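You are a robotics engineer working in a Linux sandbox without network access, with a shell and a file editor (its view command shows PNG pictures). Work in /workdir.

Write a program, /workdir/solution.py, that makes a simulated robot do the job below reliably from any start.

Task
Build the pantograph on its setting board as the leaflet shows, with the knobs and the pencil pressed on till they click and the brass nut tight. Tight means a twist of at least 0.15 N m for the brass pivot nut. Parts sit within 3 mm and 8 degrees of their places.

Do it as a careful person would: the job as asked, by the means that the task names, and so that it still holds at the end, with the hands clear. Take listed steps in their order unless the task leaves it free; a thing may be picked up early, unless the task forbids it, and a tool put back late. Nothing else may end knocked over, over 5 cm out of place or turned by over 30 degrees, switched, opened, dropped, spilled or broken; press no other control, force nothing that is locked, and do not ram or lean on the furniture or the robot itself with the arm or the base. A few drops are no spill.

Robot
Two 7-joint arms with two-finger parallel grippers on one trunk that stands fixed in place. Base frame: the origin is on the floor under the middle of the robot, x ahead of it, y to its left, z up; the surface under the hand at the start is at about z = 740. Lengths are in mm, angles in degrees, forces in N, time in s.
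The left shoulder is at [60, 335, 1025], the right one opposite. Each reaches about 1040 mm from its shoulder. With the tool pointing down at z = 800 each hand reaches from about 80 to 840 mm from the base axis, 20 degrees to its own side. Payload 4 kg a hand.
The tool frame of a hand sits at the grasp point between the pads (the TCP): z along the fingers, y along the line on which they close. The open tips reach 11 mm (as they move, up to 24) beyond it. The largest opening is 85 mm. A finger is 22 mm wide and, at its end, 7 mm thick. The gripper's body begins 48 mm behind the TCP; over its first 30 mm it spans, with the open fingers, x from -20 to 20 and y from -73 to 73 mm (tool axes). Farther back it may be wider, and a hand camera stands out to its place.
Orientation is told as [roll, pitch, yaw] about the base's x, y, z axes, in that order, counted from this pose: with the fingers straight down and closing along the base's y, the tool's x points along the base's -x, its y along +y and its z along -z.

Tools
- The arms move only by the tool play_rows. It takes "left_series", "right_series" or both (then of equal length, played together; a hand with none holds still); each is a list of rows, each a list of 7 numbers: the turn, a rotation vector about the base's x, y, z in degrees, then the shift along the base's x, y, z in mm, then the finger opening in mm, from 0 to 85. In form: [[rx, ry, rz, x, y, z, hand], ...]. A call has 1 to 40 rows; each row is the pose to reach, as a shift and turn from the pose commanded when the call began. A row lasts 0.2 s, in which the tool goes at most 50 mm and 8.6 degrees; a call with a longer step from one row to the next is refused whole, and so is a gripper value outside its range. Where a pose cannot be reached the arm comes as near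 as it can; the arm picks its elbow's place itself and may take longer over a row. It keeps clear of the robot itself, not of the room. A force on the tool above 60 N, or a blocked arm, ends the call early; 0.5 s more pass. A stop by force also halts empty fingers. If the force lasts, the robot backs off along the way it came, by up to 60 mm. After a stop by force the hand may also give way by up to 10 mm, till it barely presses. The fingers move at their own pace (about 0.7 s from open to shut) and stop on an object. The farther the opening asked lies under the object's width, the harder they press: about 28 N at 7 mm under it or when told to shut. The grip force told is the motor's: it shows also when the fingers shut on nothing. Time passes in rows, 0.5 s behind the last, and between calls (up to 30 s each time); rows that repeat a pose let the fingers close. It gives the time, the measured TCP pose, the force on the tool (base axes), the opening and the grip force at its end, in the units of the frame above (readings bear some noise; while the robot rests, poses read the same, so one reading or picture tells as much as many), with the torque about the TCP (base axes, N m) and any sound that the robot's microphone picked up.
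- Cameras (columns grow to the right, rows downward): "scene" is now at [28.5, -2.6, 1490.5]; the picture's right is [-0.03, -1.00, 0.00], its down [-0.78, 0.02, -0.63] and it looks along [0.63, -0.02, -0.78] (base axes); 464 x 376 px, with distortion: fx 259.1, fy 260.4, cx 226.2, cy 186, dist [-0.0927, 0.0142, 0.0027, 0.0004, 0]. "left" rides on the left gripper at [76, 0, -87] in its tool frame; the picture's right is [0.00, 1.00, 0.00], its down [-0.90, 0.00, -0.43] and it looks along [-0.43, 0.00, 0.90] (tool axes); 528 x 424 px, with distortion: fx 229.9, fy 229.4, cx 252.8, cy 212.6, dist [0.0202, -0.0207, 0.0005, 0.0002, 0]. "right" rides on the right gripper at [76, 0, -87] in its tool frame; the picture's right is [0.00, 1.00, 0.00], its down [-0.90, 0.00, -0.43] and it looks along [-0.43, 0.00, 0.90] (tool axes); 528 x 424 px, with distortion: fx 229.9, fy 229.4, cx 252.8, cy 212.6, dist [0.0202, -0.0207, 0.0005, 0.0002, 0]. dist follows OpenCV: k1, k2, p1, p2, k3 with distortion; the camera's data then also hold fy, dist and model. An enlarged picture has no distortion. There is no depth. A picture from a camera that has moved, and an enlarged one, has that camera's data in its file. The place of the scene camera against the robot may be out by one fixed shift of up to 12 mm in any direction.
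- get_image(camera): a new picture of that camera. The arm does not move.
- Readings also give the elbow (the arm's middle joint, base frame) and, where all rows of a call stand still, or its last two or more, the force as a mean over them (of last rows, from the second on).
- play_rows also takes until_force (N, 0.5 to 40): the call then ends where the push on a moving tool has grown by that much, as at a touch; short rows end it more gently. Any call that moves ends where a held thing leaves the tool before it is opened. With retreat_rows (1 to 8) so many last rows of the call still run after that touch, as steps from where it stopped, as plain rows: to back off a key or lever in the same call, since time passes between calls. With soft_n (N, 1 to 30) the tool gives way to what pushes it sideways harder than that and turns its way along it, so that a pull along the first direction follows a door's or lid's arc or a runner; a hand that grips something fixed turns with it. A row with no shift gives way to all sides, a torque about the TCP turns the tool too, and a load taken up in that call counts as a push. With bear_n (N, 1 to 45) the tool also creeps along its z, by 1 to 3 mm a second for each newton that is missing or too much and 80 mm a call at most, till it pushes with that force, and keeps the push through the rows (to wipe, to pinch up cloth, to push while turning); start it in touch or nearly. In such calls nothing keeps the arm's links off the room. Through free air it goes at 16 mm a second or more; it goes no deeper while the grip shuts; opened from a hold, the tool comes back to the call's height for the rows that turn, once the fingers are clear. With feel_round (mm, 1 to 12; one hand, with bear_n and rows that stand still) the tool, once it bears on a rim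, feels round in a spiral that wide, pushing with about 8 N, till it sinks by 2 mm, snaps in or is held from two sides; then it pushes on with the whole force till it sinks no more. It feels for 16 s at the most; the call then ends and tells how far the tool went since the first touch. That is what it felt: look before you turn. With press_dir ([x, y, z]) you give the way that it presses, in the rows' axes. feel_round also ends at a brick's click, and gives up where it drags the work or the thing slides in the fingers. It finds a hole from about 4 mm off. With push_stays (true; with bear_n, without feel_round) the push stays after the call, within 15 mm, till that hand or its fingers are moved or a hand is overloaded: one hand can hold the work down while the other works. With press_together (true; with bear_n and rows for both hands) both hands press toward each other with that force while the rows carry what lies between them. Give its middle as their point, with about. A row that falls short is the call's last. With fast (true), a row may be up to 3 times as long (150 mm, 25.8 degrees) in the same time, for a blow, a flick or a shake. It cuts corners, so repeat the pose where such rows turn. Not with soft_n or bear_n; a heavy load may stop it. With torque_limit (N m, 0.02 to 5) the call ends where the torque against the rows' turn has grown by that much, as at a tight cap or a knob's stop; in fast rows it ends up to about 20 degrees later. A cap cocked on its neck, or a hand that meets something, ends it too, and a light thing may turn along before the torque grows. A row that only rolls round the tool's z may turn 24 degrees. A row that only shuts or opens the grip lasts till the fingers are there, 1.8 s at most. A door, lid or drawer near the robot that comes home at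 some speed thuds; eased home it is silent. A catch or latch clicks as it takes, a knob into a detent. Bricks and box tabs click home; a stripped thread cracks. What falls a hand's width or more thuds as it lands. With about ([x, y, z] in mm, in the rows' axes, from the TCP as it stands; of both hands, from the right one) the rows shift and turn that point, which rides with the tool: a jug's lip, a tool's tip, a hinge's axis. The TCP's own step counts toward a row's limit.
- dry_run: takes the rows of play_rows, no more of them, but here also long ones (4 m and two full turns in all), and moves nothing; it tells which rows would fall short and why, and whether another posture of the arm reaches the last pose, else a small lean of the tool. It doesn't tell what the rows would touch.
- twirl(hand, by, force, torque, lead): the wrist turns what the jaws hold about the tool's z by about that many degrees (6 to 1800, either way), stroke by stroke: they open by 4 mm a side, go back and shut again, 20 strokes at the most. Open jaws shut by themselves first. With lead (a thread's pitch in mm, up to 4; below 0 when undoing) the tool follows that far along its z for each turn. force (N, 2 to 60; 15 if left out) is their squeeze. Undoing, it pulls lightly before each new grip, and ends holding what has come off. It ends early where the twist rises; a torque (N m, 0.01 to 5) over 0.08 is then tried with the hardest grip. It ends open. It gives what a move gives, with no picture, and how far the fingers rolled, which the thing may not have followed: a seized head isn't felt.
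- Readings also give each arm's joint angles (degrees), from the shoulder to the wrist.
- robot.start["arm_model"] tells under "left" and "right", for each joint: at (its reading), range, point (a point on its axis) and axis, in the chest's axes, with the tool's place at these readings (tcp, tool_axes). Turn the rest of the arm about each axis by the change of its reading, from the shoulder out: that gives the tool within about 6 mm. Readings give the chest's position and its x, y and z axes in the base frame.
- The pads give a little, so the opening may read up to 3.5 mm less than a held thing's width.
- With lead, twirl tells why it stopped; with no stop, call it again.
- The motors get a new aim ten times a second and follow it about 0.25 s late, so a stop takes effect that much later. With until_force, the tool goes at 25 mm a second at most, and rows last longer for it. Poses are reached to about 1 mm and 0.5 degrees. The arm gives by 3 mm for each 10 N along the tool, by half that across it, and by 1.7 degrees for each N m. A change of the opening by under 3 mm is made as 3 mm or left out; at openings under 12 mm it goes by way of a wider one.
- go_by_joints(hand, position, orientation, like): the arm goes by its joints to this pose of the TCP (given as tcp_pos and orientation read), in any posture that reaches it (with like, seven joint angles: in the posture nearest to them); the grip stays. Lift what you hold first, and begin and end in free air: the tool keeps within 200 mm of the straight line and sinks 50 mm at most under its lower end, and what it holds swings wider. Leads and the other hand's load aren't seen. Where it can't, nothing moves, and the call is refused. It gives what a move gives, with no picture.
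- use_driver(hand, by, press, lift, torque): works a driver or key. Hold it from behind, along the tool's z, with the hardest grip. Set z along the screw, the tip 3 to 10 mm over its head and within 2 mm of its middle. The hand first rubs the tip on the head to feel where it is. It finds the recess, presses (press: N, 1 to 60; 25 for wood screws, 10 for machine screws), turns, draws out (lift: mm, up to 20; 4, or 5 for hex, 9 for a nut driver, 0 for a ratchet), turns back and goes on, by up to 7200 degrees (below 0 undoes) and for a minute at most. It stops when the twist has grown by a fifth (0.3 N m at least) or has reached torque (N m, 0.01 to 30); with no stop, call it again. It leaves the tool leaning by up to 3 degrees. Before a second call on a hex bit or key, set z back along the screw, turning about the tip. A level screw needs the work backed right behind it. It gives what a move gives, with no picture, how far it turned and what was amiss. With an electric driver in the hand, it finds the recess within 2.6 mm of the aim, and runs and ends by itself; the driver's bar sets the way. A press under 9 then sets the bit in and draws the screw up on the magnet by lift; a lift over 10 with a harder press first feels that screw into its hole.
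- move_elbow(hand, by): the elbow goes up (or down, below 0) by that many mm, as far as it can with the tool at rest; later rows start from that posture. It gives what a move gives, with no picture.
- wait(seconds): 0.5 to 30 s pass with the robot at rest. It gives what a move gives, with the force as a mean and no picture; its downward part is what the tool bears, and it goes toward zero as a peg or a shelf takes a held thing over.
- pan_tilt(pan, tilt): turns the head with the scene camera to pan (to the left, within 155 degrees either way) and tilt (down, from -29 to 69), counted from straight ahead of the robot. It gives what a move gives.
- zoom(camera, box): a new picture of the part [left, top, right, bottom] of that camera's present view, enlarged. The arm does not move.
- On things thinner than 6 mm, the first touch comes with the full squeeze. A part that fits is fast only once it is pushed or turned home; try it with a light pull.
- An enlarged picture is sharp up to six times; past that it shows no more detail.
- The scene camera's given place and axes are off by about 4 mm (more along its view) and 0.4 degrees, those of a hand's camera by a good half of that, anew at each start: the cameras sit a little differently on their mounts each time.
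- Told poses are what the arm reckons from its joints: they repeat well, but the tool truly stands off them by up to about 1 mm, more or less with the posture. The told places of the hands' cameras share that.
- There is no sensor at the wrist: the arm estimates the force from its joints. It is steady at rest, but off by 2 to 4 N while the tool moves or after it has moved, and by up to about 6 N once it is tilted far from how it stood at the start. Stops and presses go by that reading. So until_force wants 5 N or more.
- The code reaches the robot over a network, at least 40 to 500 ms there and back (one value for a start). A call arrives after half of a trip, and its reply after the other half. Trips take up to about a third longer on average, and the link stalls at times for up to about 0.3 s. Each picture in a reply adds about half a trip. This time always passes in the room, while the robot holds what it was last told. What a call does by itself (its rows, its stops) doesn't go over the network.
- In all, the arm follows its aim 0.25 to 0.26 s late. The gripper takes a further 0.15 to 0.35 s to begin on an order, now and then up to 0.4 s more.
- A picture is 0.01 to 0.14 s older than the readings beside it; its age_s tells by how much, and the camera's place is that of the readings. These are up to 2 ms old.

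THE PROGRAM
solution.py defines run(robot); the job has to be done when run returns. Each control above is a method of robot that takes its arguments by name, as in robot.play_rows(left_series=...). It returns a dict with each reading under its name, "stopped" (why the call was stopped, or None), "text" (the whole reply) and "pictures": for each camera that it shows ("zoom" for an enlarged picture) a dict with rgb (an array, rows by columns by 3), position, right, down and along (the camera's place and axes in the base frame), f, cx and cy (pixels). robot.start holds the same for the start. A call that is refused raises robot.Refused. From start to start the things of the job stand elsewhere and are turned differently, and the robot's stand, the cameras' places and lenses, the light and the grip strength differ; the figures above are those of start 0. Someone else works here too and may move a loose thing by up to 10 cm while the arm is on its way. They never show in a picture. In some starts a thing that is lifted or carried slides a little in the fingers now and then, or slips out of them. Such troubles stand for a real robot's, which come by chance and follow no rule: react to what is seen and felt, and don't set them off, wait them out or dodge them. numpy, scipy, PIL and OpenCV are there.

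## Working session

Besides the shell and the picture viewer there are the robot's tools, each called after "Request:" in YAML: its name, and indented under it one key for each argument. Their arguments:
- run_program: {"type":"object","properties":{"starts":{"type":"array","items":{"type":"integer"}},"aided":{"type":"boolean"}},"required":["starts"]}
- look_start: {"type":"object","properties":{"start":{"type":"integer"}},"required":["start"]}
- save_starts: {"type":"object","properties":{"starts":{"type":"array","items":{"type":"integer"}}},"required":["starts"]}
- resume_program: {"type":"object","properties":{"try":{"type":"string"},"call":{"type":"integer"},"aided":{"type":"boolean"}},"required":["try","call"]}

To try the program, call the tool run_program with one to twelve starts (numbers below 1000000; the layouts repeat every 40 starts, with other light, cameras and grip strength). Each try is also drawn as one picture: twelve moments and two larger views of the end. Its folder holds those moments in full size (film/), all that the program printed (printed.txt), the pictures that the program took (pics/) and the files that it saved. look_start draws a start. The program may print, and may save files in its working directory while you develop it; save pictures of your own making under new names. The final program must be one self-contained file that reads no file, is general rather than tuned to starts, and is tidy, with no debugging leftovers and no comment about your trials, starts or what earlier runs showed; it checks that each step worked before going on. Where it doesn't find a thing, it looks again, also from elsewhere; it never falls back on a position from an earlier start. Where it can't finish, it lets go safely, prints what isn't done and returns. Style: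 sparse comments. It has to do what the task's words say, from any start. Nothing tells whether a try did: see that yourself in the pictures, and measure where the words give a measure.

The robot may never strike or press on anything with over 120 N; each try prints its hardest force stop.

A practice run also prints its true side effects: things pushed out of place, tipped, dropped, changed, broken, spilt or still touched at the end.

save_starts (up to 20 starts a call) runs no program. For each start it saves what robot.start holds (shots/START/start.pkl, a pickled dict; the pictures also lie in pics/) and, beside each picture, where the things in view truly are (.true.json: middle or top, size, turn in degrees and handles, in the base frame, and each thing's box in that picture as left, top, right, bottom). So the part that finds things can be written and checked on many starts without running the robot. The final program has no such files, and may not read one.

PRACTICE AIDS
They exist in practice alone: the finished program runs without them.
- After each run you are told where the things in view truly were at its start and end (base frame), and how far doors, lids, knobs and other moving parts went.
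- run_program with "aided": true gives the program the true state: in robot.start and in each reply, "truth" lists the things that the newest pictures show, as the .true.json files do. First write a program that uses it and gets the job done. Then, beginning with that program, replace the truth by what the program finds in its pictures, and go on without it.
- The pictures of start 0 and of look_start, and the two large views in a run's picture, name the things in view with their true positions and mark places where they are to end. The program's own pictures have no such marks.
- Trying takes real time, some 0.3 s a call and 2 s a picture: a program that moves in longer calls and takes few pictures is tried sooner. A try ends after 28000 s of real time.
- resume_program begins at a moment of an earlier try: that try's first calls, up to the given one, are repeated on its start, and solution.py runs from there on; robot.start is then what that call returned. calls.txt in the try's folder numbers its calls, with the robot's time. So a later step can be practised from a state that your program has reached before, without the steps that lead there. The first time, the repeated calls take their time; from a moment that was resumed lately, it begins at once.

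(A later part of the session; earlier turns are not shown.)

```bash
cd /workdir && cat src/90_main.py
```

```text
# A part begins to engage `travel` mm above its pose, and stops `rest` mm above it until it is made fast.
Step = collections.namedtuple("Step", "name shape pose travel rest slant marks")
HOLE = Turned([(HOLE_RADIUS, 0), (HOLE_RADIUS, 0.01)])


def standing(shape, at, bottom):
    return frame(at=at + (bottom + shape.half) * UP)


def spanning(start, end, bottom):
    return level_pose(*((start + end) / 2 + (bottom + 4) * UP), heading(end - start))


def pin(at, bottom, top):
    """What shows of a pin or screw, as (shape, pose)."""
    shape = Turned([(3, 0), (3, top - bottom - 1.5), (1.6, top - bottom)])
    return shape, standing(shape, at, bottom)


def leaflet_steps():
    joints = (("apex", APEX_AT), ("left", LEFT_AT), ("right", RIGHT_AT), ("tracer", TRACER_AT))
    steps = []
    for name, at in joints:
        shape = TRACER if name == "tracer" else GLIDE
        steps.append(Step(f"the {NAMES[shape]} in the {name} hole", shape, standing(shape, at, -13), 13, 0, 45,
                          [(HOLE, frame(at=at))]))
    for name, shape, start, end, bottom in (("the plain long bar", LONG_BAR, PIVOT_AT, APEX_AT, 12),
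                                            ("the lower short bar", SHORT_BAR, TRACER_AT, RIGHT_AT, 12),
                                            ("the upper short bar", SHORT_BAR, TRACER_AT, LEFT_AT, 20),
                                            ("the pencil bar", PENCIL_BAR, PENCIL_AT, APEX_AT, 20)):
        steps.append(Step(name, shape, spanning(start, end, bottom), PIN_TOP - bottom, 0, 30, []))
    for name, at in joints:
        steps.append(Step(f"the knob on the {name} pin", KNOB, standing(KNOB, at, 28), PIN_TOP - 28, 1.2, 30,
                          [pin(at, 28, PIN_TOP)]))
    steps.append(Step("the brass nut", NUT, standing(NUT, PIVOT_AT, 20), 8, 5.3, 0, [pin(PIVOT_AT, 20, 28)]))
    steps.append(Step("the pencil", PENCIL, standing(PENCIL, PENCIL_AT, -13.4), 53.4, 1.2, 45,
                      [(SOCKET, standing(SOCKET, PENCIL_AT, 28))]))
    return steps


def sits_at(step, pose):
    off = (pose - step.pose)[:3, 3]
    turned = min(angle(spun[:3, 0], step.pose[:3, 0]) for spun in pose @ step.shape.spins)
    return (np.linalg.norm(off[:2]) < 3.5 and -4 < off[2] < step.rest + 3.5 and angle(pose[:3, 2], UP) < 9
            and (isinstance(step.shape, Turned) or turned < 4))


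def part_at(cell, step):
    """The part that sits in a step's place, or None."""
    for part in cell.parts:
        if part.shape is step.shape and part.step is None and sits_at(step, part.pose):
            rise = np.clip((part.pose - step.pose)[2, 3], 0, step.rest) * (step.shape is NUT)
            part.step, part.pose = step, shifted(step.pose, rise * UP)
        if part.step is step:
            return part
    return None


def level_gap(first, second):
    """How far apart two parts, or a part and a step's place, are when seen from above."""
    a, b = (apply(thing.pose, thing.shape.skin[::7])[:, :2] for thing in (first, second))
    return np.linalg.norm(a[:, None] - b, axis=-1).min()


def choose(cell, step, doubt):
    """The next move toward a step, as (part, plan, whether it mounts the part); no plan if it cannot be taken."""
    loose = sorted((part for part in cell.parts if part.step is None), key=lambda p: p.tilt - 200 * p.moves)
    in_the_way = [part for part in loose if part.at[2] > 0 and level_gap(part, step) < 22]
    wanted = in_the_way or [part for part in loose if part.shape is step.shape]
    seats = step.pose @ step.shape.spins
    plans = [(part, best_plan(cell.arms, cell.ground(part), part, seats, np.zeros(len(seats)), step.slant, doubt))
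             for part in wanted if all(other.shape is step.shape for other in wanted)]
    direct = min(((part, plan) for part, plan in plans if plan), default=None,
                 key=lambda option: option[1].price - 20 * option[0].moves)
    if direct and direct[1].price - 20 * direct[0].moves < 17 + doubt:
        return *direct, True
    beside = [part for part in loose if part not in wanted and part.moves < 2
              and any(np.linalg.norm(apply(part.pose, part.shape.skin) - p.at, axis=1).min() < 55 for p in wanted)]
    for part in wanted + ([] if direct else beside):
        goal = step.pose[:3, 3] if part.shape is NUT else part.at
        fitter, ground = min(cell.arms, key=lambda arm: np.linalg.norm(arm.shoulder - goal)), cell.ground(part)
        poses, prices = resting_places(fitter, ground.under([Part(step.shape, step.pose)]), part)
        if part in beside:
            prices = np.where(np.linalg.norm(poses[:, :3, 3] - part.at, axis=1) > 40, prices, np.inf)
        elif part.shape is PENCIL_BAR and part.tilt > 135:
            poses, prices = map(np.concatenate, zip((poses, prices), places_to_hand_over()))
        plan = best_plan(cell.arms, ground, part, poses, prices, doubt=doubt + excess(part.moves, 1))
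        if plan:
            return part, plan, False
    return (*direct, True) if direct else (wanted[doubt % len(wanted)], None, False)


def transfer(cell, part, plan, step=None):
    """Takes a part and mounts it as the step asks, or sets it down. Tells whether it then shows as mounted."""
    note("==", step.name if step else NAMES[part.shape], "mount" if step else "move", plan.arm.name, "price", plan.price, "part", part.at, part.tilt, "pick", tool_angles(plan.pick), "place", tool_angles(plan.place), "to", plan.target[:3, 3], angle(plan.target[:3, 2], UP), "w", plan.width, np.array(plan.opening), (inverse(part.pose) @ plan.pick)[:3, 3])  # DEV
    try:
        pick(cell, part, plan)
        if step is None:
            set_down(cell, hand_over(cell, plan) if plan.target[2, 3] > 100 else plan)
            return False
        _sabotage(cell, plan, step)  # DEV
        seat(cell, plan, step)
    except Trouble as why:
        note("FAILED", why)  # DEV
        if cell.held or cell.working is plan.arm:
            recover(cell, plan._replace(arm=cell.working))
        raise
    seen = glance(cell, plan.arm, part, np.eye(6))
    return seen is not None and sits_at(step, seen) and sits_at(step, part.pose)


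def advance(cell, step, doubt):
    """Makes one move toward a step: mounts its part, or brings a part to where or as it is easier to take."""
    part, plan, mounts = choose(cell, step, doubt)
    try:
        if plan is None:
            drag(cell, part, doubt + part.moves)
        elif transfer(cell, part, plan, step if mounts else None):
            return
    except Trouble:
        cell.forget(part)
        raise
    cell.parts.remove(part)
    again = examine(cell, part.shape, part.pose)
    if again:
        again.moves = part.moves + (not mounts)
    if mounts and not part_at(cell, step):
        raise Trouble(f"the {NAMES[step.shape]} does not stay in its place")


def fasten(cell, part, clicks):
    """Presses or screws a part home if it needs that."""
    try:
        if part.shape is NUT:
            tight, part.pose = tighten(cell, part), part.step.pose
            if not tight or glance(cell, cell.working, part, LEVEL) is None:
                raise Trouble("the brass nut is not tight on the bar")
        if part.shape in (KNOB, PENCIL) and not any(press(cell, part, clicks) for _ in range(2)):
            print(f"No click was heard from {part.step.name}, though it was pressed down twice.")
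    except Trouble:
        cell.working.back_off(50)
        cell.forget(part)
        raise
    part.fast = True


def inspect(cell):
    """Looks over the uppermost parts of the work, and tells whether all of them are still in their places."""
    uppermost = [part for part in cell.parts if part.fast
                 and not any(other.at[2] > part.at[2] and level_gap(other, part) < 4 for other in cell.parts)]
    views, sound = uppermost and cell.views_of(vec(-5, 0, 20), 170), True
    for part in uppermost:
        among = [view.among(cell.ground(part)) for view in views]
        seen = refine(among, part.shape, part.pose, freedom=LEVEL_AND_YAW)
        note("inspect", part.step.name, (seen - part.pose)[:3, 3], match(among, part.shape, seen, 0.5))  # DEV
        if match(among, part.shape, seen, 0.5) < 0.35 or not sits_at(part.step, seen):
            cell.parts.remove(part)
            examine(cell, part.shape, part.pose)
            again = part_at(cell, part.step)
            if again:
                again.fast = True
            sound &= again is not None
    return sound


def carry_out(cell, step):
    """Works at a step till it is done, or till a mishap turns out to have undone an earlier one."""
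    clicks, troubles, shaken = cell.link.clicks, 0, False
    for _ in range(24):
        try:
            survey(cell, step.shape)
            if all(part.step not in (None, step) for part in cell.parts if part.shape is step.shape):
                accept_doubtful(cell, step.shape)
            if shaken and not inspect(cell):
                return None
            part, shaken = part_at(cell, step), False
            if part:
                return fasten(cell, part, clicks)
            advance(cell, step, troubles)
        except Trouble as why:
            note("TROUBLE", why)  # DEV
            cell.hints.insert(0, (step.shape, step.pose))
            troubles, shaken = troubles + 1, True
            if troubles == 10:
                raise
    raise Trouble(f"the {NAMES[step.shape]} could not be brought to its place")


def run(robot):
    cell, steps = Cell(robot), leaflet_steps()
    if _DEV["bars"]: steps = steps[:8]  # DEV

    def undone():
        return [step for step in steps if not any(part.step is step and part.fast for part in cell.parts)]

    try:
        cell.calibrate()
        examine(cell, PENCIL, IN_HOLDER)
        survey(cell)
        for _ in range(2 * len(steps)):
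            carry_out(cell, undone()[0])
            if not undone() and inspect(cell):
                break
    except Trouble as why:
        print(f"Stopped: {why}.")
    try:
        cell.park()
    except Trouble as why:
        print(f"The arm could not be parked: {why}.")
    if undone():
        print("Not done:", "; ".join(step.name for step in undone()) + ".")
```

```bash
cd /workdir && cat src/80_handle.py
```

```text
def outline_points(shape, pose, margin):
    points = apply(pose, shape.skin[::7])
    return np.vstack([points + step for step in around(np.zeros(3), margin)])


def glance(cell, arm, part, freedom):
    """The part's pose by one picture from where the hand is, or None if it is not near its known pose."""
    view = arm.shoot(outline_points(part.shape, part.pose, 8)).among(cell.ground(part))
    seen = refine([view], part.shape, part.pose, freedom=freedom)
    score = match([view], part.shape, seen)
    note("glance", (seen - part.pose)[:3, 3], turn_of(seen[:3, :3] @ part.pose[:3, :3].T), "score", score)  # DEV
    keep("hover", [view], shape=NAMES[part.shape], guess=part.pose, pose=seen, score=score)  # DEV
    return seen if score > 0.4 else None


def pick(cell, part, plan):
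    """Checks that the part is still there, and takes it."""
    arm, shape = plan.arm, part.shape
    onward = carry_poses(arm, cell.ground(part), part, plan.pick, plan.place, plan.width)
    cell.go(arm, shifted(plan.pick, HOVER * UP), opening=max(plan.opening[0], 45), then=onward)
    round_and_upright = isinstance(shape, Turned) and abs(part.tilt - 90) > 80
    seen = glance(cell, arm, part, LEVEL if round_and_upright else LEVEL_AND_YAW)
    if seen is None:
        raise Trouble(f"the {NAMES[shape]} has moved")
    tool, part.pose = seen @ inverse(part.pose) @ plan.pick, seen
    arm.move(shifted(tool, min(2 * shape.half, 30) * UP), opening=plan.opening[0])
    if arm.feel(tool, 9)["stopped"] and (arm.pose - tool)[2, 3] > 2:
        raise Trouble(f"the fingers met something at the {NAMES[shape]}")
    if np.linalg.norm((arm.pose - tool)[:3, 3]) > 1.2:
        arm.move(tool)
    arm.fingers(0)
    note("  closed", arm.width, arm.read("grip_force"), (arm.pose - tool)[:3, 3], arm.force)  # DEV
    if not plan.width - 4 < arm.width < plan.width + 2:
        raise Trouble(f"the fingers did not get the {NAMES[shape]}")
    miss = (inverse(arm.pose) @ tool)[:3, 3] * (1, 0, 1)
    cell.held, cell.grip = part, shifted(inverse(plan.place) @ plan.target, miss)


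def sight_in_hand(cell, also=()):
    """Measures how the held part sits between the fingers, by a picture that shows these points too."""
    arm, shape = cell.working, cell.held.shape
    if not cell.holding:
        raise Trouble(f"the {NAMES[shape]} has slipped out")
    guess, axes = arm.pose @ cell.grip, arm.pose[:3, :3]
    view = arm.shoot(np.vstack([outline_points(shape, guess, 10), *also]))
    turns = axes[:, 1:] if isinstance(shape, Bar) else axes[:, 1:2]
    freedom = np.block([[axes, np.zeros(turns.shape)], [np.zeros((3, 3)), turns]])

    def fit(start):
        pose = refine([view], shape, start, (1.2, 0.9, 0.6, 0.4, 0.3, 0.2, 0.2, 0.2), freedom)
        return match([view], shape, pose, 0.2), pose

    score, pose = fit(guess)
    slides = box_of_shifts(14, 0, 14) @ axes.T
    swings = [frame(turn(axes[:, 1], a) @ guess[:3, :3], guess[:3, 3])
              for a in np.arange(-16, 16.1) * min(5, 100 / shape.reach)]
    others = [fit(start) for start in coarse_search([view], shape, swings, slides)[:8]]
    note("in hand", (pose - guess)[:3, 3] @ axes, (turn_of(pose[:3, :3] @ guess[:3, :3].T) @ axes)[1], "score", score, max(o[0] for o in others), "width", arm.width)  # DEV
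    score, pose = max([(score + 0.06, pose)] + others, key=lambda option: option[0])
    if np.linalg.norm((pose - guess)[:3, 3]) > 2: note("  SLID", (pose - guess)[:3, 3] @ axes, (turn_of(pose[:3, :3] @ guess[:3, :3].T) @ axes)[1])  # DEV
    keep("hand", [view], shape=NAMES[shape], guess=guess, pose=pose, score=score)  # DEV
    if score < 0.33:
        raise Trouble(f"the {NAMES[shape]} does not show in the hand")
    cell.grip = inverse(arm.pose) @ pose
    return view


def offset_of(view, marks):
    """How far the marks of a place show beside where they should be."""
    total, weights = np.zeros(3), 1.0
    for shape, pose in marks:
        seen = refine([view], shape, pose, (1.0, 0.7, 0.5, 0.3, 0.2, 0.2), LEVEL)
        score, shift = match([view], shape, seen, 0.2), (seen - pose)[:3, 3]
        note("  mark", shift, score)  # DEV
        if score > 0.4 and np.linalg.norm(shift) < 2.5:
            weight = (score * view.scale(pose[:3, 3])) ** 2
            total, weights = total + weight * shift, weights + weight
    return total / weights


def tool_for(cell, target, planned):
    """The tool pose, near the planned one, that brings the held part to the target, or None if it has no room."""
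    if isinstance(cell.held.shape, Bar):
        tool = min(target @ cell.held.shape.spins @ inverse(cell.grip), key=lambda t: angle(t[:3, 0], planned[:3, 0]))
    else:
        axis = planned[:3, :3] @ cell.grip[:3, 2]
        axes = turn(cross(axis, target[:3, 2]), angle(axis, target[:3, 2])) @ planned[:3, :3]
        tool = frame(axes, target[:3, 3] - axes @ cell.grip[:3, 3])
    roomy = np.isfinite(cell.ground().squeeze(shifted(tool, 2.5 * UP), [cell.working.width]))
    return tool if roomy and cell.working.predict([tool]) is not None else None


def revised(cell, plan, targets, extras):
    """The plan for a part that sits in the fingers otherwise than was planned."""
    tools = targets @ inverse(cell.grip)
    _, i, opening = best_stance([plan.arm], cell.ground(), tools, extras, plan.arm.width)
    note("  revised", tool_angles(tools[i]), targets[i][:3, 3], angle(targets[i][:3, 2], UP))  # DEV
    return plan._replace(place=tools[i], target=targets[i], opening=(plan.opening[0], opening))


def let_go(cell, opening):
    arm, part = cell.working, cell.held
    part.pose = tidy_pose(part.shape, arm.pose @ cell.grip)
    arm.play([arm.pose])
    arm.fingers(opening)
    cell.held = None
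    if abs(arm.pose[2, 1]) > 0.4:
        # One finger is under the part, and would lift it.
        arm.move(arm.pose @ frame(at=-25 * UP), speed=8)
    arm.back_off(HOVER)


def set_down(cell, plan):
    arm, part = plan.arm, cell.held
    for _ in range(3):
        cell.go(arm, shifted(plan.place, 25 * UP))
        sight_in_hand(cell)
        tool = tool_for(cell, plan.target, plan.place)
        if tool is not None:
            arm.move(shifted(tool, 8 * UP))
            arm.feel(shifted(tool, -0.3 * UP), 6, speed=2)
            note("set down", (arm.pose - tool)[:3, 3], arm.force)  # DEV
            return let_go(cell, plan.opening[1])
        plan = revised(cell, plan, *resting_places(arm, cell.ground(), part))
    raise Trouble(f"the {NAMES[part.shape]} cannot be set down")


def hand_over(cell, plan):
    """Passes the upright bar to the other hand, which takes it from its other face."""
    giver, back = plan.arm, frame(at=-110 * UP)
    taker = idle = next(arm for arm in cell.arms if arm is not giver)
    cell.go(giver, plan.place)
    sight_in_hand(cell)
    pose = giver.pose @ cell.grip
    rise = 50 if (giver.pose - pose)[2, 3] < 25 else -50
    tool = shifted(pose @ rolled(180) @ inverse(cell.grip) @ frame(at=3 * UP), rise * UP)
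    if taker.predict([tool @ back, tool]) is None:
        raise Trouble(f"the {taker.name} arm does not reach the bar")
    try:
        taker.move(tool @ back, opening=50)
        taker.feel(tool, 12, speed=5)
        taker.fingers(0)
        note("  taken", taker.width, (taker.pose - tool)[:3, 3], taker.force, giver.force)  # DEV
        if abs(taker.width - plan.width) > 4:
            raise Trouble("the other hand did not get the bar")
        cell.working, cell.grip, idle = taker, inverse(taker.pose) @ pose, giver
    finally:
        idle.fingers(50)
        idle.move(idle.pose @ back, speed=20)
        cell.rest(idle, cell.PARKED)
    return revised(cell, plan._replace(arm=taker), *places_on_rests(cell.ground(), cell.held.shape))


def seat(cell, plan, step):
    """Lowers the held part into or onto its place and lets go."""
    arm, shape = plan.arm, step.shape
    marks = [outline_points(mark, pose, 4) for mark, pose in step.marks]
    home = step.rest + min(0.3 * (step.travel - step.rest), 2.5)
    engaged = step.travel - max(3, step.travel / 4)
    # Feeling round would swing the pencil in the fingers, so its tip probes along the line of sight instead.
    for attempt, probe in enumerate((0, 3, -3, 5.5, -5.5)):
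        ahead = unit(plan.place[:3, 0] * (1, 1, 0))
        cell.go(arm, shifted(plan.place, (step.travel + 18) * UP - 16 * ahead * bool(step.marks)))
        offset = offset_of(sight_in_hand(cell, marks), step.marks) + probe * ahead * (shape is PENCIL)
        tool = tool_for(cell, shifted(plan.target, offset), plan.place)
        if tool is None:
            plan = revised(cell, plan, step.pose @ shape.spins, 0)
            continue

        def gap():
            return (arm.pose - tool)[2, 3]

        arm.move(shifted(tool, (step.travel + 10) * UP))
        arm.move(shifted(tool, (step.travel + 4) * UP))
        arm.feel(shifted(tool, (step.rest - 3) * UP), 8, speed=3)
        note("  felt", (arm.pose - tool)[:3, 3], arm.force, turn_of(arm.pose[:3, :3] @ tool[:3, :3].T))  # DEV
        last = np.inf
        while home < gap() < last - 1 and cell.holding:
            last = gap()
            arm.bear(8)
            note("  bore", (arm.pose - tool)[:3, 3], arm.force)  # DEV
        if gap() > home and cell.holding and (gap() < engaged - 1 or shape is NUT or attempt and shape is not PENCIL):
            arm.bear(9, feel_round=3.5)
            note("  felt round", (arm.pose - tool)[:3, 3], arm.force, turn_of(arm.pose[:3, :3] @ tool[:3, :3].T))  # DEV
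        if not cell.holding:
            raise Trouble(f"the {NAMES[shape]} has slipped out")
        # What has begun to go on is not lifted again: it would take the work along.
        if shape is NUT:
            arm.twirl(360)
        if shape is NUT or gap() < engaged:
            return let_go(cell, plan.opening[1])
        arm.back_off(12)
    raise Trouble(f"the {NAMES[shape]} does not go into its place")


def touch(cell, arm, tool):
    """Lowers the shut fingertips to a pose until they meet something."""
    cell.go(arm, shifted(tool, 25 * UP), then=[tool])
    arm.fingers(0)
    arm.move(shifted(tool, 9 * UP))
    arm.feel(shifted(tool, -4 * UP), 6, speed=3)


def press(cell, part, clicks):
    """Presses a part home with the shut fingertips, and tells whether more than so many clicks have been heard."""
    top = [part.at + part.shape.half * UP]
    arms = sorted(cell.arms, key=lambda arm: arm is not cell.working)
    try:
        arm, tool = fingertips_on(arms[:1], cell.ground(part), top, [0])
    except Trouble:
        arm, tool = fingertips_on(arms[1:], cell.ground(part), top, [0])
    touch(cell, arm, tool)
    for force in (15, 20, 26, 33):
        arm.bear(force)
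        height = (arm.pose - tool)[2, 3]
        note("  pressed", force, tool_angles(tool), (arm.pose - tool)[:3, 3], arm.force)  # DEV
        if cell.link.clicks > clicks or height < -5:
            break
    arm.back_off(HOVER + force / 2)
    if abs(height) > 4:
        raise Trouble(f"the {NAMES[part.shape]} is not at the right height")
    return cell.link.clicks > clicks


def drag(cell, part, doubt):
    """Slides a part that the fingers have no room to take into the open, under the shut fingertips."""
    arm, tool, shift = best_drag(cell.arms, cell.ground(part), part, doubt)
    note("== drag", NAMES[part.shape], arm.name, part.at, part.tilt, "tool", tool[:3, 3], tool_angles(tool), "by", shift)  # DEV
    touch(cell, arm, tool)
    note("  touched", (arm.pose - tool)[:3, 3], arm.force)  # DEV
    if abs((arm.pose - tool)[2, 3]) < 5:
        arm.bear(7)
        arm.bear(7, shift)
        part.pose = shifted(part.pose, (arm.pose - tool)[:3, 3] * (1, 1, 0))
        note("  dragged", (arm.pose - tool)[:3, 3], arm.force)  # DEV
    arm.back_off(HOVER)


def tighten(cell, part):
    """Screws the nut down, and tells whether it holds the twist."""
    width = 2 * NUT.grips[0][1]
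    tools = part.pose @ NUT.spins @ frame(TOOL_DOWN, (tip_of(width) - 2) * UP)
    arm, i, opening = best_stance(cell.arms, cell.ground(part), tools, 0, width)
    cell.go(arm, shifted(tools[i], 25 * UP), opening=opening, then=[tools[i]])
    if arm.feel(tools[i], 9)["stopped"] and (arm.pose - tools[i])[2, 3] > 2:
        raise Trouble("the fingers met something at the brass nut")
    tight = any(arm.twirl(1080)["stopped"] for _ in range(4)) and arm.twirl(60)["stopped"]
    arm.fingers(opening)
    arm.back_off(HOVER)
    return "torque" in str(tight)


def recover(cell, plan):
    """Leaves the hand empty and clear after a failed move; a part that is still held is set down."""
    arm = cell.working
    if cell.held:
        arm.stay(3)
        note("  recover", arm.pose[:3, 3], arm.width)  # DEV
        cell.held.pose = arm.pose @ cell.grip
    if cell.holding:
        try:
            arm.back_off(20)
            set_down(cell, revised(cell, plan, *resting_places(arm, cell.ground(), cell.held)))
        except Trouble as why:
            note("recover:", why)  # DEV
            put_back(cell, plan)
    elif cell.held:
        fall = cell.ground().over(cell.held.at) - 10
        cell.held.pose = shifted(cell.held.pose, -fall * UP)
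    cell.held = None
    arm.fingers(max(arm.width, *plan.opening))
    arm.back_off(50)


def put_back(cell, plan):
    """Lowers what is held where it was taken, or failing that where the hand is."""
    arm = cell.working
    try:
        cell.go(arm, shifted(plan.pick, 30 * UP))
        arm.feel(plan.pick, 6, speed=2)
    except Trouble:
        arm.feel(shifted(arm.pose, (TABLE - arm.pose[2, 3]) * UP), 6)
    cell.held.pose = arm.pose @ cell.grip
```

```bash
cd /workdir && cat src/10_geom.py src/20_shapes.py src/30_vision.py
```

```text
import collections
import copy
import functools
import itertools

import cv2
import numpy as np
from scipy.optimize import least_squares
from scipy.spatial.transform import Rotation

AHEAD, SIDE, UP = np.eye(3)


def vec(*values):
    return np.array(values, float)


def unit(v):
    return v / np.maximum(np.linalg.norm(v, axis=-1, keepdims=True), 1e-12)


def cross(a, b):
    return a[..., [1, 2, 0]] * b[..., [2, 0, 1]] - a[..., [2, 0, 1]] * b[..., [1, 2, 0]]


def turn(axis, degrees):
    return cv2.Rodrigues(unit(np.asarray(axis, float)) * np.radians(degrees))[0]


def turn_of(matrix):
    return Rotation.from_matrix(matrix).as_rotvec(degrees=True)


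def angle(a, b):
    return np.degrees(np.arccos(np.clip((unit(a) * unit(b)).sum(-1), -1, 1)))


def heading(v):
    return np.degrees(np.arctan2(v[..., 1], v[..., 0]))


def wrap(degrees):
    return (degrees + 180) % 360 - 180


def excess(value, limit):
    return np.maximum(value - limit, 0)


def frame(axes=None, at=(0, 0, 0)):
    pose = np.eye(4)
    if axes is not None:
        pose[:3, :3] = axes
    pose[:3, 3] = at
    return pose


def shifted(pose, by):
    return frame(at=by) @ pose


def apply(pose, points):
    return np.asarray(points, float) @ pose[:3, :3].T + pose[:3, 3]


def inverse(pose):
    return frame(pose[:3, :3].T, -pose[:3, :3].T @ pose[:3, 3])


def level_pose(x, y, z, yaw):
    return frame(turn(UP, yaw), (x, y, z))


def rolled(degrees):
    return frame(turn(AHEAD, degrees))


def pitched(degrees):
    return frame(turn(SIDE, degrees))


def axes_along(z):
    x = unit(cross(vec(0, 1, 0) if abs(z[1]) < 0.9 else vec(1, 0, 0), z))
    return np.column_stack([x, cross(z, x), z])


def circle(count):
    t = (np.arange(count) + 0.5) * 2 * np.pi / count
    return np.column_stack([np.cos(t), np.sin(t), 0 * t])


def ring(centre, radius, spacing=1.2):
    """Points and tangents of a level circle."""
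    c = circle(max(10, int(2 * np.pi * radius / spacing)))
    return np.asarray(centre, float) + radius * c, cross(UP, c)


class Turned:
    """A solid of revolution about z, with its origin at the middle of its height.

    Grips are (bottom, top, radius) of the walls to take it by. Faces are (bottom, top, radius) of the two level
    faces to take it by when it lies, with the radius down to which both are clear.
    """

    def __init__(self, profile, bores=(), grips=(), faces=None):
        r, z = np.array(profile, float).T
        self.half = z[-1] / 2
        self.r, self.z = r, z - self.half
        self.steps = self.z + 1e-4 * np.arange(len(z))
        self.faces = faces
        self.reach = np.hypot(self.r, self.z).max()
        self.bores = [(radius, height - self.half) for radius, height in bores]
        self.spins = np.array([level_pose(0, 0, 0, yaw) for yaw in range(0, 360, 15)])
        self.slants, self.offsets = range(0, 181, 15), (0, -4, 4, -8, 8)
        self.grips = [((np.arange(low, high, 0.5) + 0.25 - self.half)[:, None] * UP, radius, 0.0)
                      for low, high, radius in grips]
        circles = [c for c in zip(self.r, self.z) if c[0] > 1] + self.bores
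        rings = [ring((0, 0, height), radius) for radius, height in circles]
        self.ring_points, self.ring_tangents = map(np.vstack, zip(*rings))
        flanks = []
        for r0, z0, r1, z1 in zip(self.r, self.z, self.r[1:], self.z[1:]):
            count = int(np.ceil((z1 - z0) / 1.2))
            for t in (np.arange(count) + 0.5) / max(count, 1):
                flanks.append((r0 + t * (r1 - r0), z0 + t * (z1 - z0), (r1 - r0) / (z1 - z0)))
        self.flanks = np.array(flanks).T
        self.skin = np.vstack([ring((0, 0, h), radius, 2.0)[0] for radius, h, _ in flanks] + [self.ring_points])

    def contains(self, points, margin=0.0):
        radius = np.interp(points[..., 2], self.steps, self.r, left=-9, right=-9)
        return np.hypot(points[..., 0], points[..., 1]) < radius + margin

    def outline(self, eye):
        """Points and tangents of all edges that may show from the eye."""
        r, z, slope = self.flanks
        cosine = (r + slope * (eye[2] - z)) / max(np.hypot(*eye[:2]), 1e-6)
        r, z, slope, cosine = (a[np.abs(cosine) < 1] for a in (r, z, slope, cosine))
        points, tangents = [self.ring_points], [self.ring_tangents]
        for side in (-1, 1):
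            t = np.arctan2(eye[1], eye[0]) + side * np.arccos(cosine)
            points.append(np.column_stack([r * np.cos(t), r * np.sin(t), z]))
            tangents.append(np.column_stack([slope * np.cos(t), slope * np.sin(t), 1 + 0 * t]))
        return np.vstack(points), np.vstack(tangents)


class Bar:
    """A flat bar along x, with its origin in the middle; the pencil's socket stands on its -x end."""

    def __init__(self, length, holes, socket=False):
        self.extent = vec(length / 2, 10, 4)
        self.half, self.reach, self.socket = 4.0, length / 2 + 1, socket
        self.spins = np.array([level_pose(0, 0, 0, yaw) for yaw in ((0,) if socket else (0, 180))])
        self.slants, self.offsets = range(-30, 31, 10), (0,)
        flank = np.array([(x, 0, z) for x in (-9, -3, 3, 9) for z in np.linspace(-3.4, 3.4, 6)])
        self.grips = [(flank + (x, 0, 0), 10, abs(x) / 25 + 12 * (abs(x) > 50))
                      for x in (0, -18, 18, -32, 32, -50, 50, -70, 70, -90, 90, -110, 110) if abs(x) < length / 2 - 9]
        edges = [ring((x, 0, z), 3.5, 0.7) for x in holes for z in (-4, 4)]
        for z, side in itertools.product((-4, 4), (-1, 1)):
            for first, along, count in ((vec(0, 10 * side, z), 0, length // 4), (vec(side * length / 2, 0, z), 1, 14)):
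                way = np.eye(3)[along]
                points = first + np.linspace(-0.95, 0.95, count)[:, None] * way * self.extent
                edges.append((points, np.tile(way, (count, 1))))
        self.skin = box_points(-self.extent, self.extent, 2.0)
        if socket:
            edges += [ring(SOCKET_AT + z * UP, radius) for radius, z in ((3.9, 0), (9, 0), (9, -12))]
            self.skin = np.vstack([self.skin, ring(SOCKET_AT, 9)[0], ring(SOCKET_AT, 6)[0]])
        self.points, self.tangents = map(np.vstack, zip(*edges))

    def contains(self, points, margin=0.0):
        inside = (np.abs(points) < self.extent + margin).all(-1)
        if self.socket:
            off = points - SOCKET_AT
            radius = np.hypot(off[..., 0], off[..., 1])
            inside = (inside | (radius < 9 + margin) & (np.abs(off[..., 2] + 6) < 6 + margin)) & (radius > 3.8)
        return inside

    def outline(self, eye):
        return self.points, self.tangents


class Sheet:
    """A rectangle that leans back along x, with its origin at the middle of its foot."""

    def __init__(self, width, height, lean):
        self.width, self.rise = width, 1 / np.tan(np.radians(lean))
        across, up = width * SIDE, height * turn(SIDE, lean)[:, 2]
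        t = np.linspace(0.02, 0.98, 40)[:, None]
        self.points = np.vstack([t * across, t * across + up, t * up, t * up + across]) - across / 2
        self.tangents = np.repeat(unit(np.array([across, across, up, up])), len(t), 0)

    def contains(self, points, margin=0.0):
        return np.zeros(points.shape[:-1], bool)

    def outline(self, eye):
        return self.points, self.tangents


def box_points(low, high, spacing):
    """Points on the faces of a box."""
    ranges = [np.linspace(a, b, int(np.ceil((b - a) / spacing)) + 1) for a, b in zip(low, high)]
    points = np.stack(np.meshgrid(*ranges), -1).reshape(-1, 3)
    return points[((points == low) | (points == high)).any(1)]


def visible_edges(shape, pose, eye):
    local = apply(inverse(pose), eye)
    points, tangents = shape.outline(local)
    along = points[:, None] + unit(local - points)[:, None] * SIGHT_STEPS[:, None]
    free = ~shape.contains(along, -0.05).any(1)
    return apply(pose, points[free]), tangents[free] @ pose[:3, :3].T


SIGHT_STEPS = np.geomspace(0.4, 45, 14)
SOCKET_AT = vec(-110, 0, 16)
STEM = [(6, 13), (11, 13), (11, 25), (3, 25), (3, 47), (1.5, 48.5)]
STEM_GRIPS = [(13, 25, 11), (28, 46.5, 3)]
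GLIDE = Turned([(4, 0), (6, 2)] + STEM, grips=STEM_GRIPS, faces=(13, 25, 6))
TRACER = Turned([(0.8, 0), (6, 6)] + STEM, grips=STEM_GRIPS, faces=(13, 25, 6))
KNOB = Turned([(8.95, 0), (8.95, 12), (7, 14)], bores=[(3.15, 0)], grips=[(0, 12, 9)], faces=(0, 14, 0))
NUT = Turned([(7, 0), (7, 4), (13.8, 4), (13.8, 14)], bores=[(3.25, 0), (3.25, 14)],
             grips=[(4, 14, 14)], faces=(0, 14, 0))
PENCIL = Turned([(0.1, 0), (0.95, 3.7), (3.7, 15.3), (3.7, 53.4), (6.95, 53.4), (6.95, 67.4), (3.7, 67.4), (3.7, 93.4)],
                grips=[(53.4, 67.4, 7), (71, 92, 3.7), (26, 49, 3.7)], faces=(53.4, 67.4, 3.7))
SOCKET = Turned([(9, 0), (9, 12)], bores=[(3.9, 12)])
POST = Turned([(16, 0), (11, 12), (3, 12), (3, 26.5), (1.8, 28)])
LEAFLET = Sheet(424, 302, 30)
LONG_BAR = Bar(246, (-110, 0, 110))
PENCIL_BAR = Bar(246, (0, 110), socket=True)
SHORT_BAR = Bar(136, (-55, 55))
NAMES = {GLIDE: "white glide", TRACER: "red tracer", SHORT_BAR: "short bar", LONG_BAR: "plain long bar",
         PENCIL_BAR: "pencil bar", KNOB: "knob", NUT: "brass nut", PENCIL: "pencil"}
KIT = dict.fromkeys(NAMES, 1) | {GLIDE: 3, SHORT_BAR: 2, KNOB: 4}


LEVEL = np.eye(6)[:, [0, 1]]
LEVEL_AND_YAW = np.eye(6)[:, [0, 1, 5]]


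class View:
    """An undistorted picture with the place of its camera."""

    BINS = 12

    def __init__(self, rgb, focal, centre, hidden):
        self.rgb, self.focal, self.centre, self.hidden = rgb, focal, centre, hidden
        self.told = self.eye = self.axes = None
        self.size = vec(rgb.shape[1], rgb.shape[0])
        self.smooth = cv2.GaussianBlur(rgb.astype(np.float32), (0, 0), 1.3)
        level = np.sqrt(cv2.GaussianBlur(self.smooth, (0, 0), 2.0) + 6)
        gx = cv2.Sobel(self.smooth, cv2.CV_32F, 1, 0, scale=1 / 8) / level
        gy = cv2.Sobel(self.smooth, cv2.CV_32F, 0, 1, scale=1 / 8) / level
        self.tensor = np.dstack([(gx * gx).sum(2), (gx * gy).sum(2), (gy * gy).sum(2)])
        self.noise = 5 * float(np.percentile(self.tensor[..., 0] + self.tensor[..., 2], 40)) + 2e-3

    def place(self, camera):
        self.eye, self.axes = camera[:3, 3], camera[:3, :3].T

    def among(self, ground):
        """This view, knowing that what stands on the ground hides things too."""
        view = copy.copy(self)
        view.hidden = lambda points: ground.hides(points, self.eye) | self.hidden(points)
        return view

    def project(self, points):
        q = (points - self.eye) @ self.axes.T
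        return self.centre + self.focal * q[..., :2] / np.maximum(q[..., 2:], 1.0)

    def ray(self, pixels):
        flat = (np.asarray(pixels, float) - self.centre) / self.focal
        return np.concatenate([flat, np.ones_like(flat[..., :1])], -1) @ self.axes

    def on_level(self, pixels, z):
        rays = self.ray(pixels)
        return self.eye + rays * (z - self.eye[2]) / rays[..., 2:]

    def scale(self, point):
        """Pixels to the millimetre at a point."""
        return self.focal / max((point - self.eye) @ self.axes[2], 1.0)

    def shows(self, points, border=4):
        pixels = self.project(points)
        return ((pixels > border) & (pixels < self.size - 1 - border)).all(-1) & ~self.hidden(points)

    @staticmethod
    def sample(image, pixels):
        p = np.asarray(pixels, np.float32)
        p = p.reshape(1, -1, 2) if p.ndim == 2 else p
        out = cv2.remap(image, p[..., 0], p[..., 1], cv2.INTER_LINEAR, borderMode=cv2.BORDER_REPLICATE)
        return out[0] if np.ndim(pixels) == 2 else out

    def normals(self, points, tangents):
        pixels = self.project(points)
        along = unit(self.project(points + 0.05 * tangents) - pixels)
        return pixels, np.column_stack([-along[:, 1], along[:, 0]])

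    def edginess(self, tensor, nx, ny):
        across = tensor[..., 0] * nx * nx + 2 * tensor[..., 1] * nx * ny + tensor[..., 2] * ny * ny
        along = tensor[..., 0] + tensor[..., 2] - across
        return across, across / (across + 5 * along + self.noise)

    def nearest_edges(self, pixels, normals, width):
        """Offset along the normal to the likeliest edge near each pixel, and its weight in 0..1."""
        offsets = np.arange(-np.ceil(2.5 * width) - 2, np.ceil(2.5 * width) + 3)
        tensor = self.sample(self.tensor, pixels[:, None] + offsets[:, None] * normals[:, None])
        power, quality = self.edginess(tensor, normals[:, :1], normals[:, 1:])
        power = np.sqrt(np.maximum(power, 0))
        before, middle, after = power[:, :-2], power[:, 1:-1], power[:, 2:]
        fine = offsets[1:-1] + 0.5 * (after - before) / np.maximum(2 * middle - before - after, 1e-9)
        crest = (middle >= before) & (middle > after)
        weight = crest * quality[:, 1:-1] * np.exp(-0.5 * np.minimum((fine / width) ** 2, 50))
        best = np.arange(len(pixels)), (weight * middle ** 0.3).argmax(1)
        return np.where(crest[best], fine[best], 0), weight[best]

    def direction_maps(self, cell, pad):
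        """Coarse maps of edge evidence, one for each edge direction."""
        maps = []
        for t in np.arange(self.BINS) * np.pi / self.BINS:
            quality = self.edginess(self.tensor, np.cos(t), np.sin(t))[1].astype(np.float32)
            small = cv2.resize(quality, None, fx=1 / cell, fy=1 / cell, interpolation=cv2.INTER_AREA)
            small = cv2.GaussianBlur(cv2.dilate(small, np.ones((2, 2))), (0, 0), 0.9)
            small = cv2.warpAffine(small, np.float32([[1, 0, -0.5], [0, 1, -0.5]]), small.shape[::-1])
            maps.append(np.pad(small - 0.5 * cv2.GaussianBlur(small, (0, 0), 6), pad))
        return np.array(maps)


def seen_edges(view, shape, pose):
    points, tangents = visible_edges(shape, pose, view.eye)
    keep = view.shows(points)
    return points[keep], tangents[keep]


def match(views, shape, pose, width=0.3):
    """The share of a shape's edges that the pictures bear out."""
    found = total = 0.0
    for view in views:
        points, tangents = visible_edges(shape, pose, view.eye)
        shown = view.shows(points)
        total += max(shown.sum(), 0.3 * len(points), 20)
        if shown.any():
            pixels = max(width * view.scale(pose[:3, 3]), 0.9)
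            found += view.nearest_edges(*view.normals(points[shown], tangents[shown]), pixels)[1].sum()
    return found / total


def refine(views, shape, pose, widths=(1.5, 1.2, 0.9, 0.7, 0.5, 0.4, 0.3, 0.3), freedom=np.eye(6)):
    """Pulls a pose onto the edges in the pictures. The columns of freedom span the allowed (shift, turn)."""
    for width in widths:
        rows, errors = [], []
        for view in views:
            points, tangents = seen_edges(view, shape, pose)
            if not len(points):
                continue
            scale = view.scale(pose[:3, 3])
            pixels, normals = view.normals(points, tangents)
            offset, weight = view.nearest_edges(pixels, normals, max(width * scale, 0.9))
            q = (points - view.eye) @ view.axes.T
            slope = np.column_stack([normals, -(normals * q[:, :2]).sum(1) / q[:, 2]])
            slope = slope @ view.axes * view.focal / q[:, 2:]
            root = np.sqrt(weight) / max(scale, 3.0)
            rows.append(np.hstack([slope, cross(points - pose[:3, 3], slope) / 10]) * root[:, None])
            errors.append(offset * root)
        if not rows:
            break
        design = np.vstack(rows) @ freedom
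        normal = design.T @ design + 0.05 * np.eye(design.shape[1])
        step = freedom @ np.linalg.solve(normal, design.T @ np.concatenate(errors))
        pose = frame(cv2.Rodrigues(step[3:] / 10)[0] @ pose[:3, :3], pose[:3, 3] + step[:3])
    return pose


def sphere_axes(step):
    """Frames whose z axes cover all directions."""
    for tilt in np.linspace(0, 180, 2 * int(round(90 / step)) + 1):
        count = max(1, int(round(360 * np.sin(np.radians(tilt)) / step)))
        for towards in circle(count):
            yield axes_along(towards * np.sin(np.radians(tilt)) + UP * np.cos(np.radians(tilt)))


def coarse_search(views, shape, poses, shifts):
    """Each of these nearby poses moved by the shift that suits it best, the likeliest first."""
    prepared, centre = [], poses[0][:3, 3]
    for view in views:
        cell = max(0.8 * view.scale(centre), 1.0)
        moves = np.round((view.project(centre + shifts) - view.project(centre)) / cell).astype(int)
        span = np.abs(moves).max()
        windows = np.lib.stride_tricks.sliding_window_view(
            view.direction_maps(cell, span + 1), (2 * span + 1,) * 2, axis=(1, 2))
        prepared.append((view, cell, moves + span, windows))
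    results = []
    for pose in poses:
        total, count = np.zeros(len(shifts), np.float32), 0
        for view, cell, moves, windows in prepared:
            points, tangents = seen_edges(view, shape, pose)
            stride = max(1, len(points) // 70)
            pixels, normals = view.normals(points[::stride], tangents[::stride])
            bins = np.round(np.arctan2(normals[:, 1], normals[:, 0]) / np.pi * View.BINS).astype(int)
            column, row = ((pixels + 0.5) / cell).astype(int).T + 1
            total += stride * windows[bins % View.BINS, row, column].sum(0)[moves[:, 1], moves[:, 0]]
            count += stride * len(pixels)
        results.append((total.max() / max(count, 40), shifted(pose, shifts[total.argmax()])))
    return [pose for _, pose in sorted(results, key=lambda r: -r[0])]


def box_of_shifts(x, y, z, step=1.0):
    ranges = (np.arange(-extent, extent + step / 2, step) for extent in (x, y, z))
    return np.stack(np.meshgrid(*ranges), -1).reshape(-1, 3)
```

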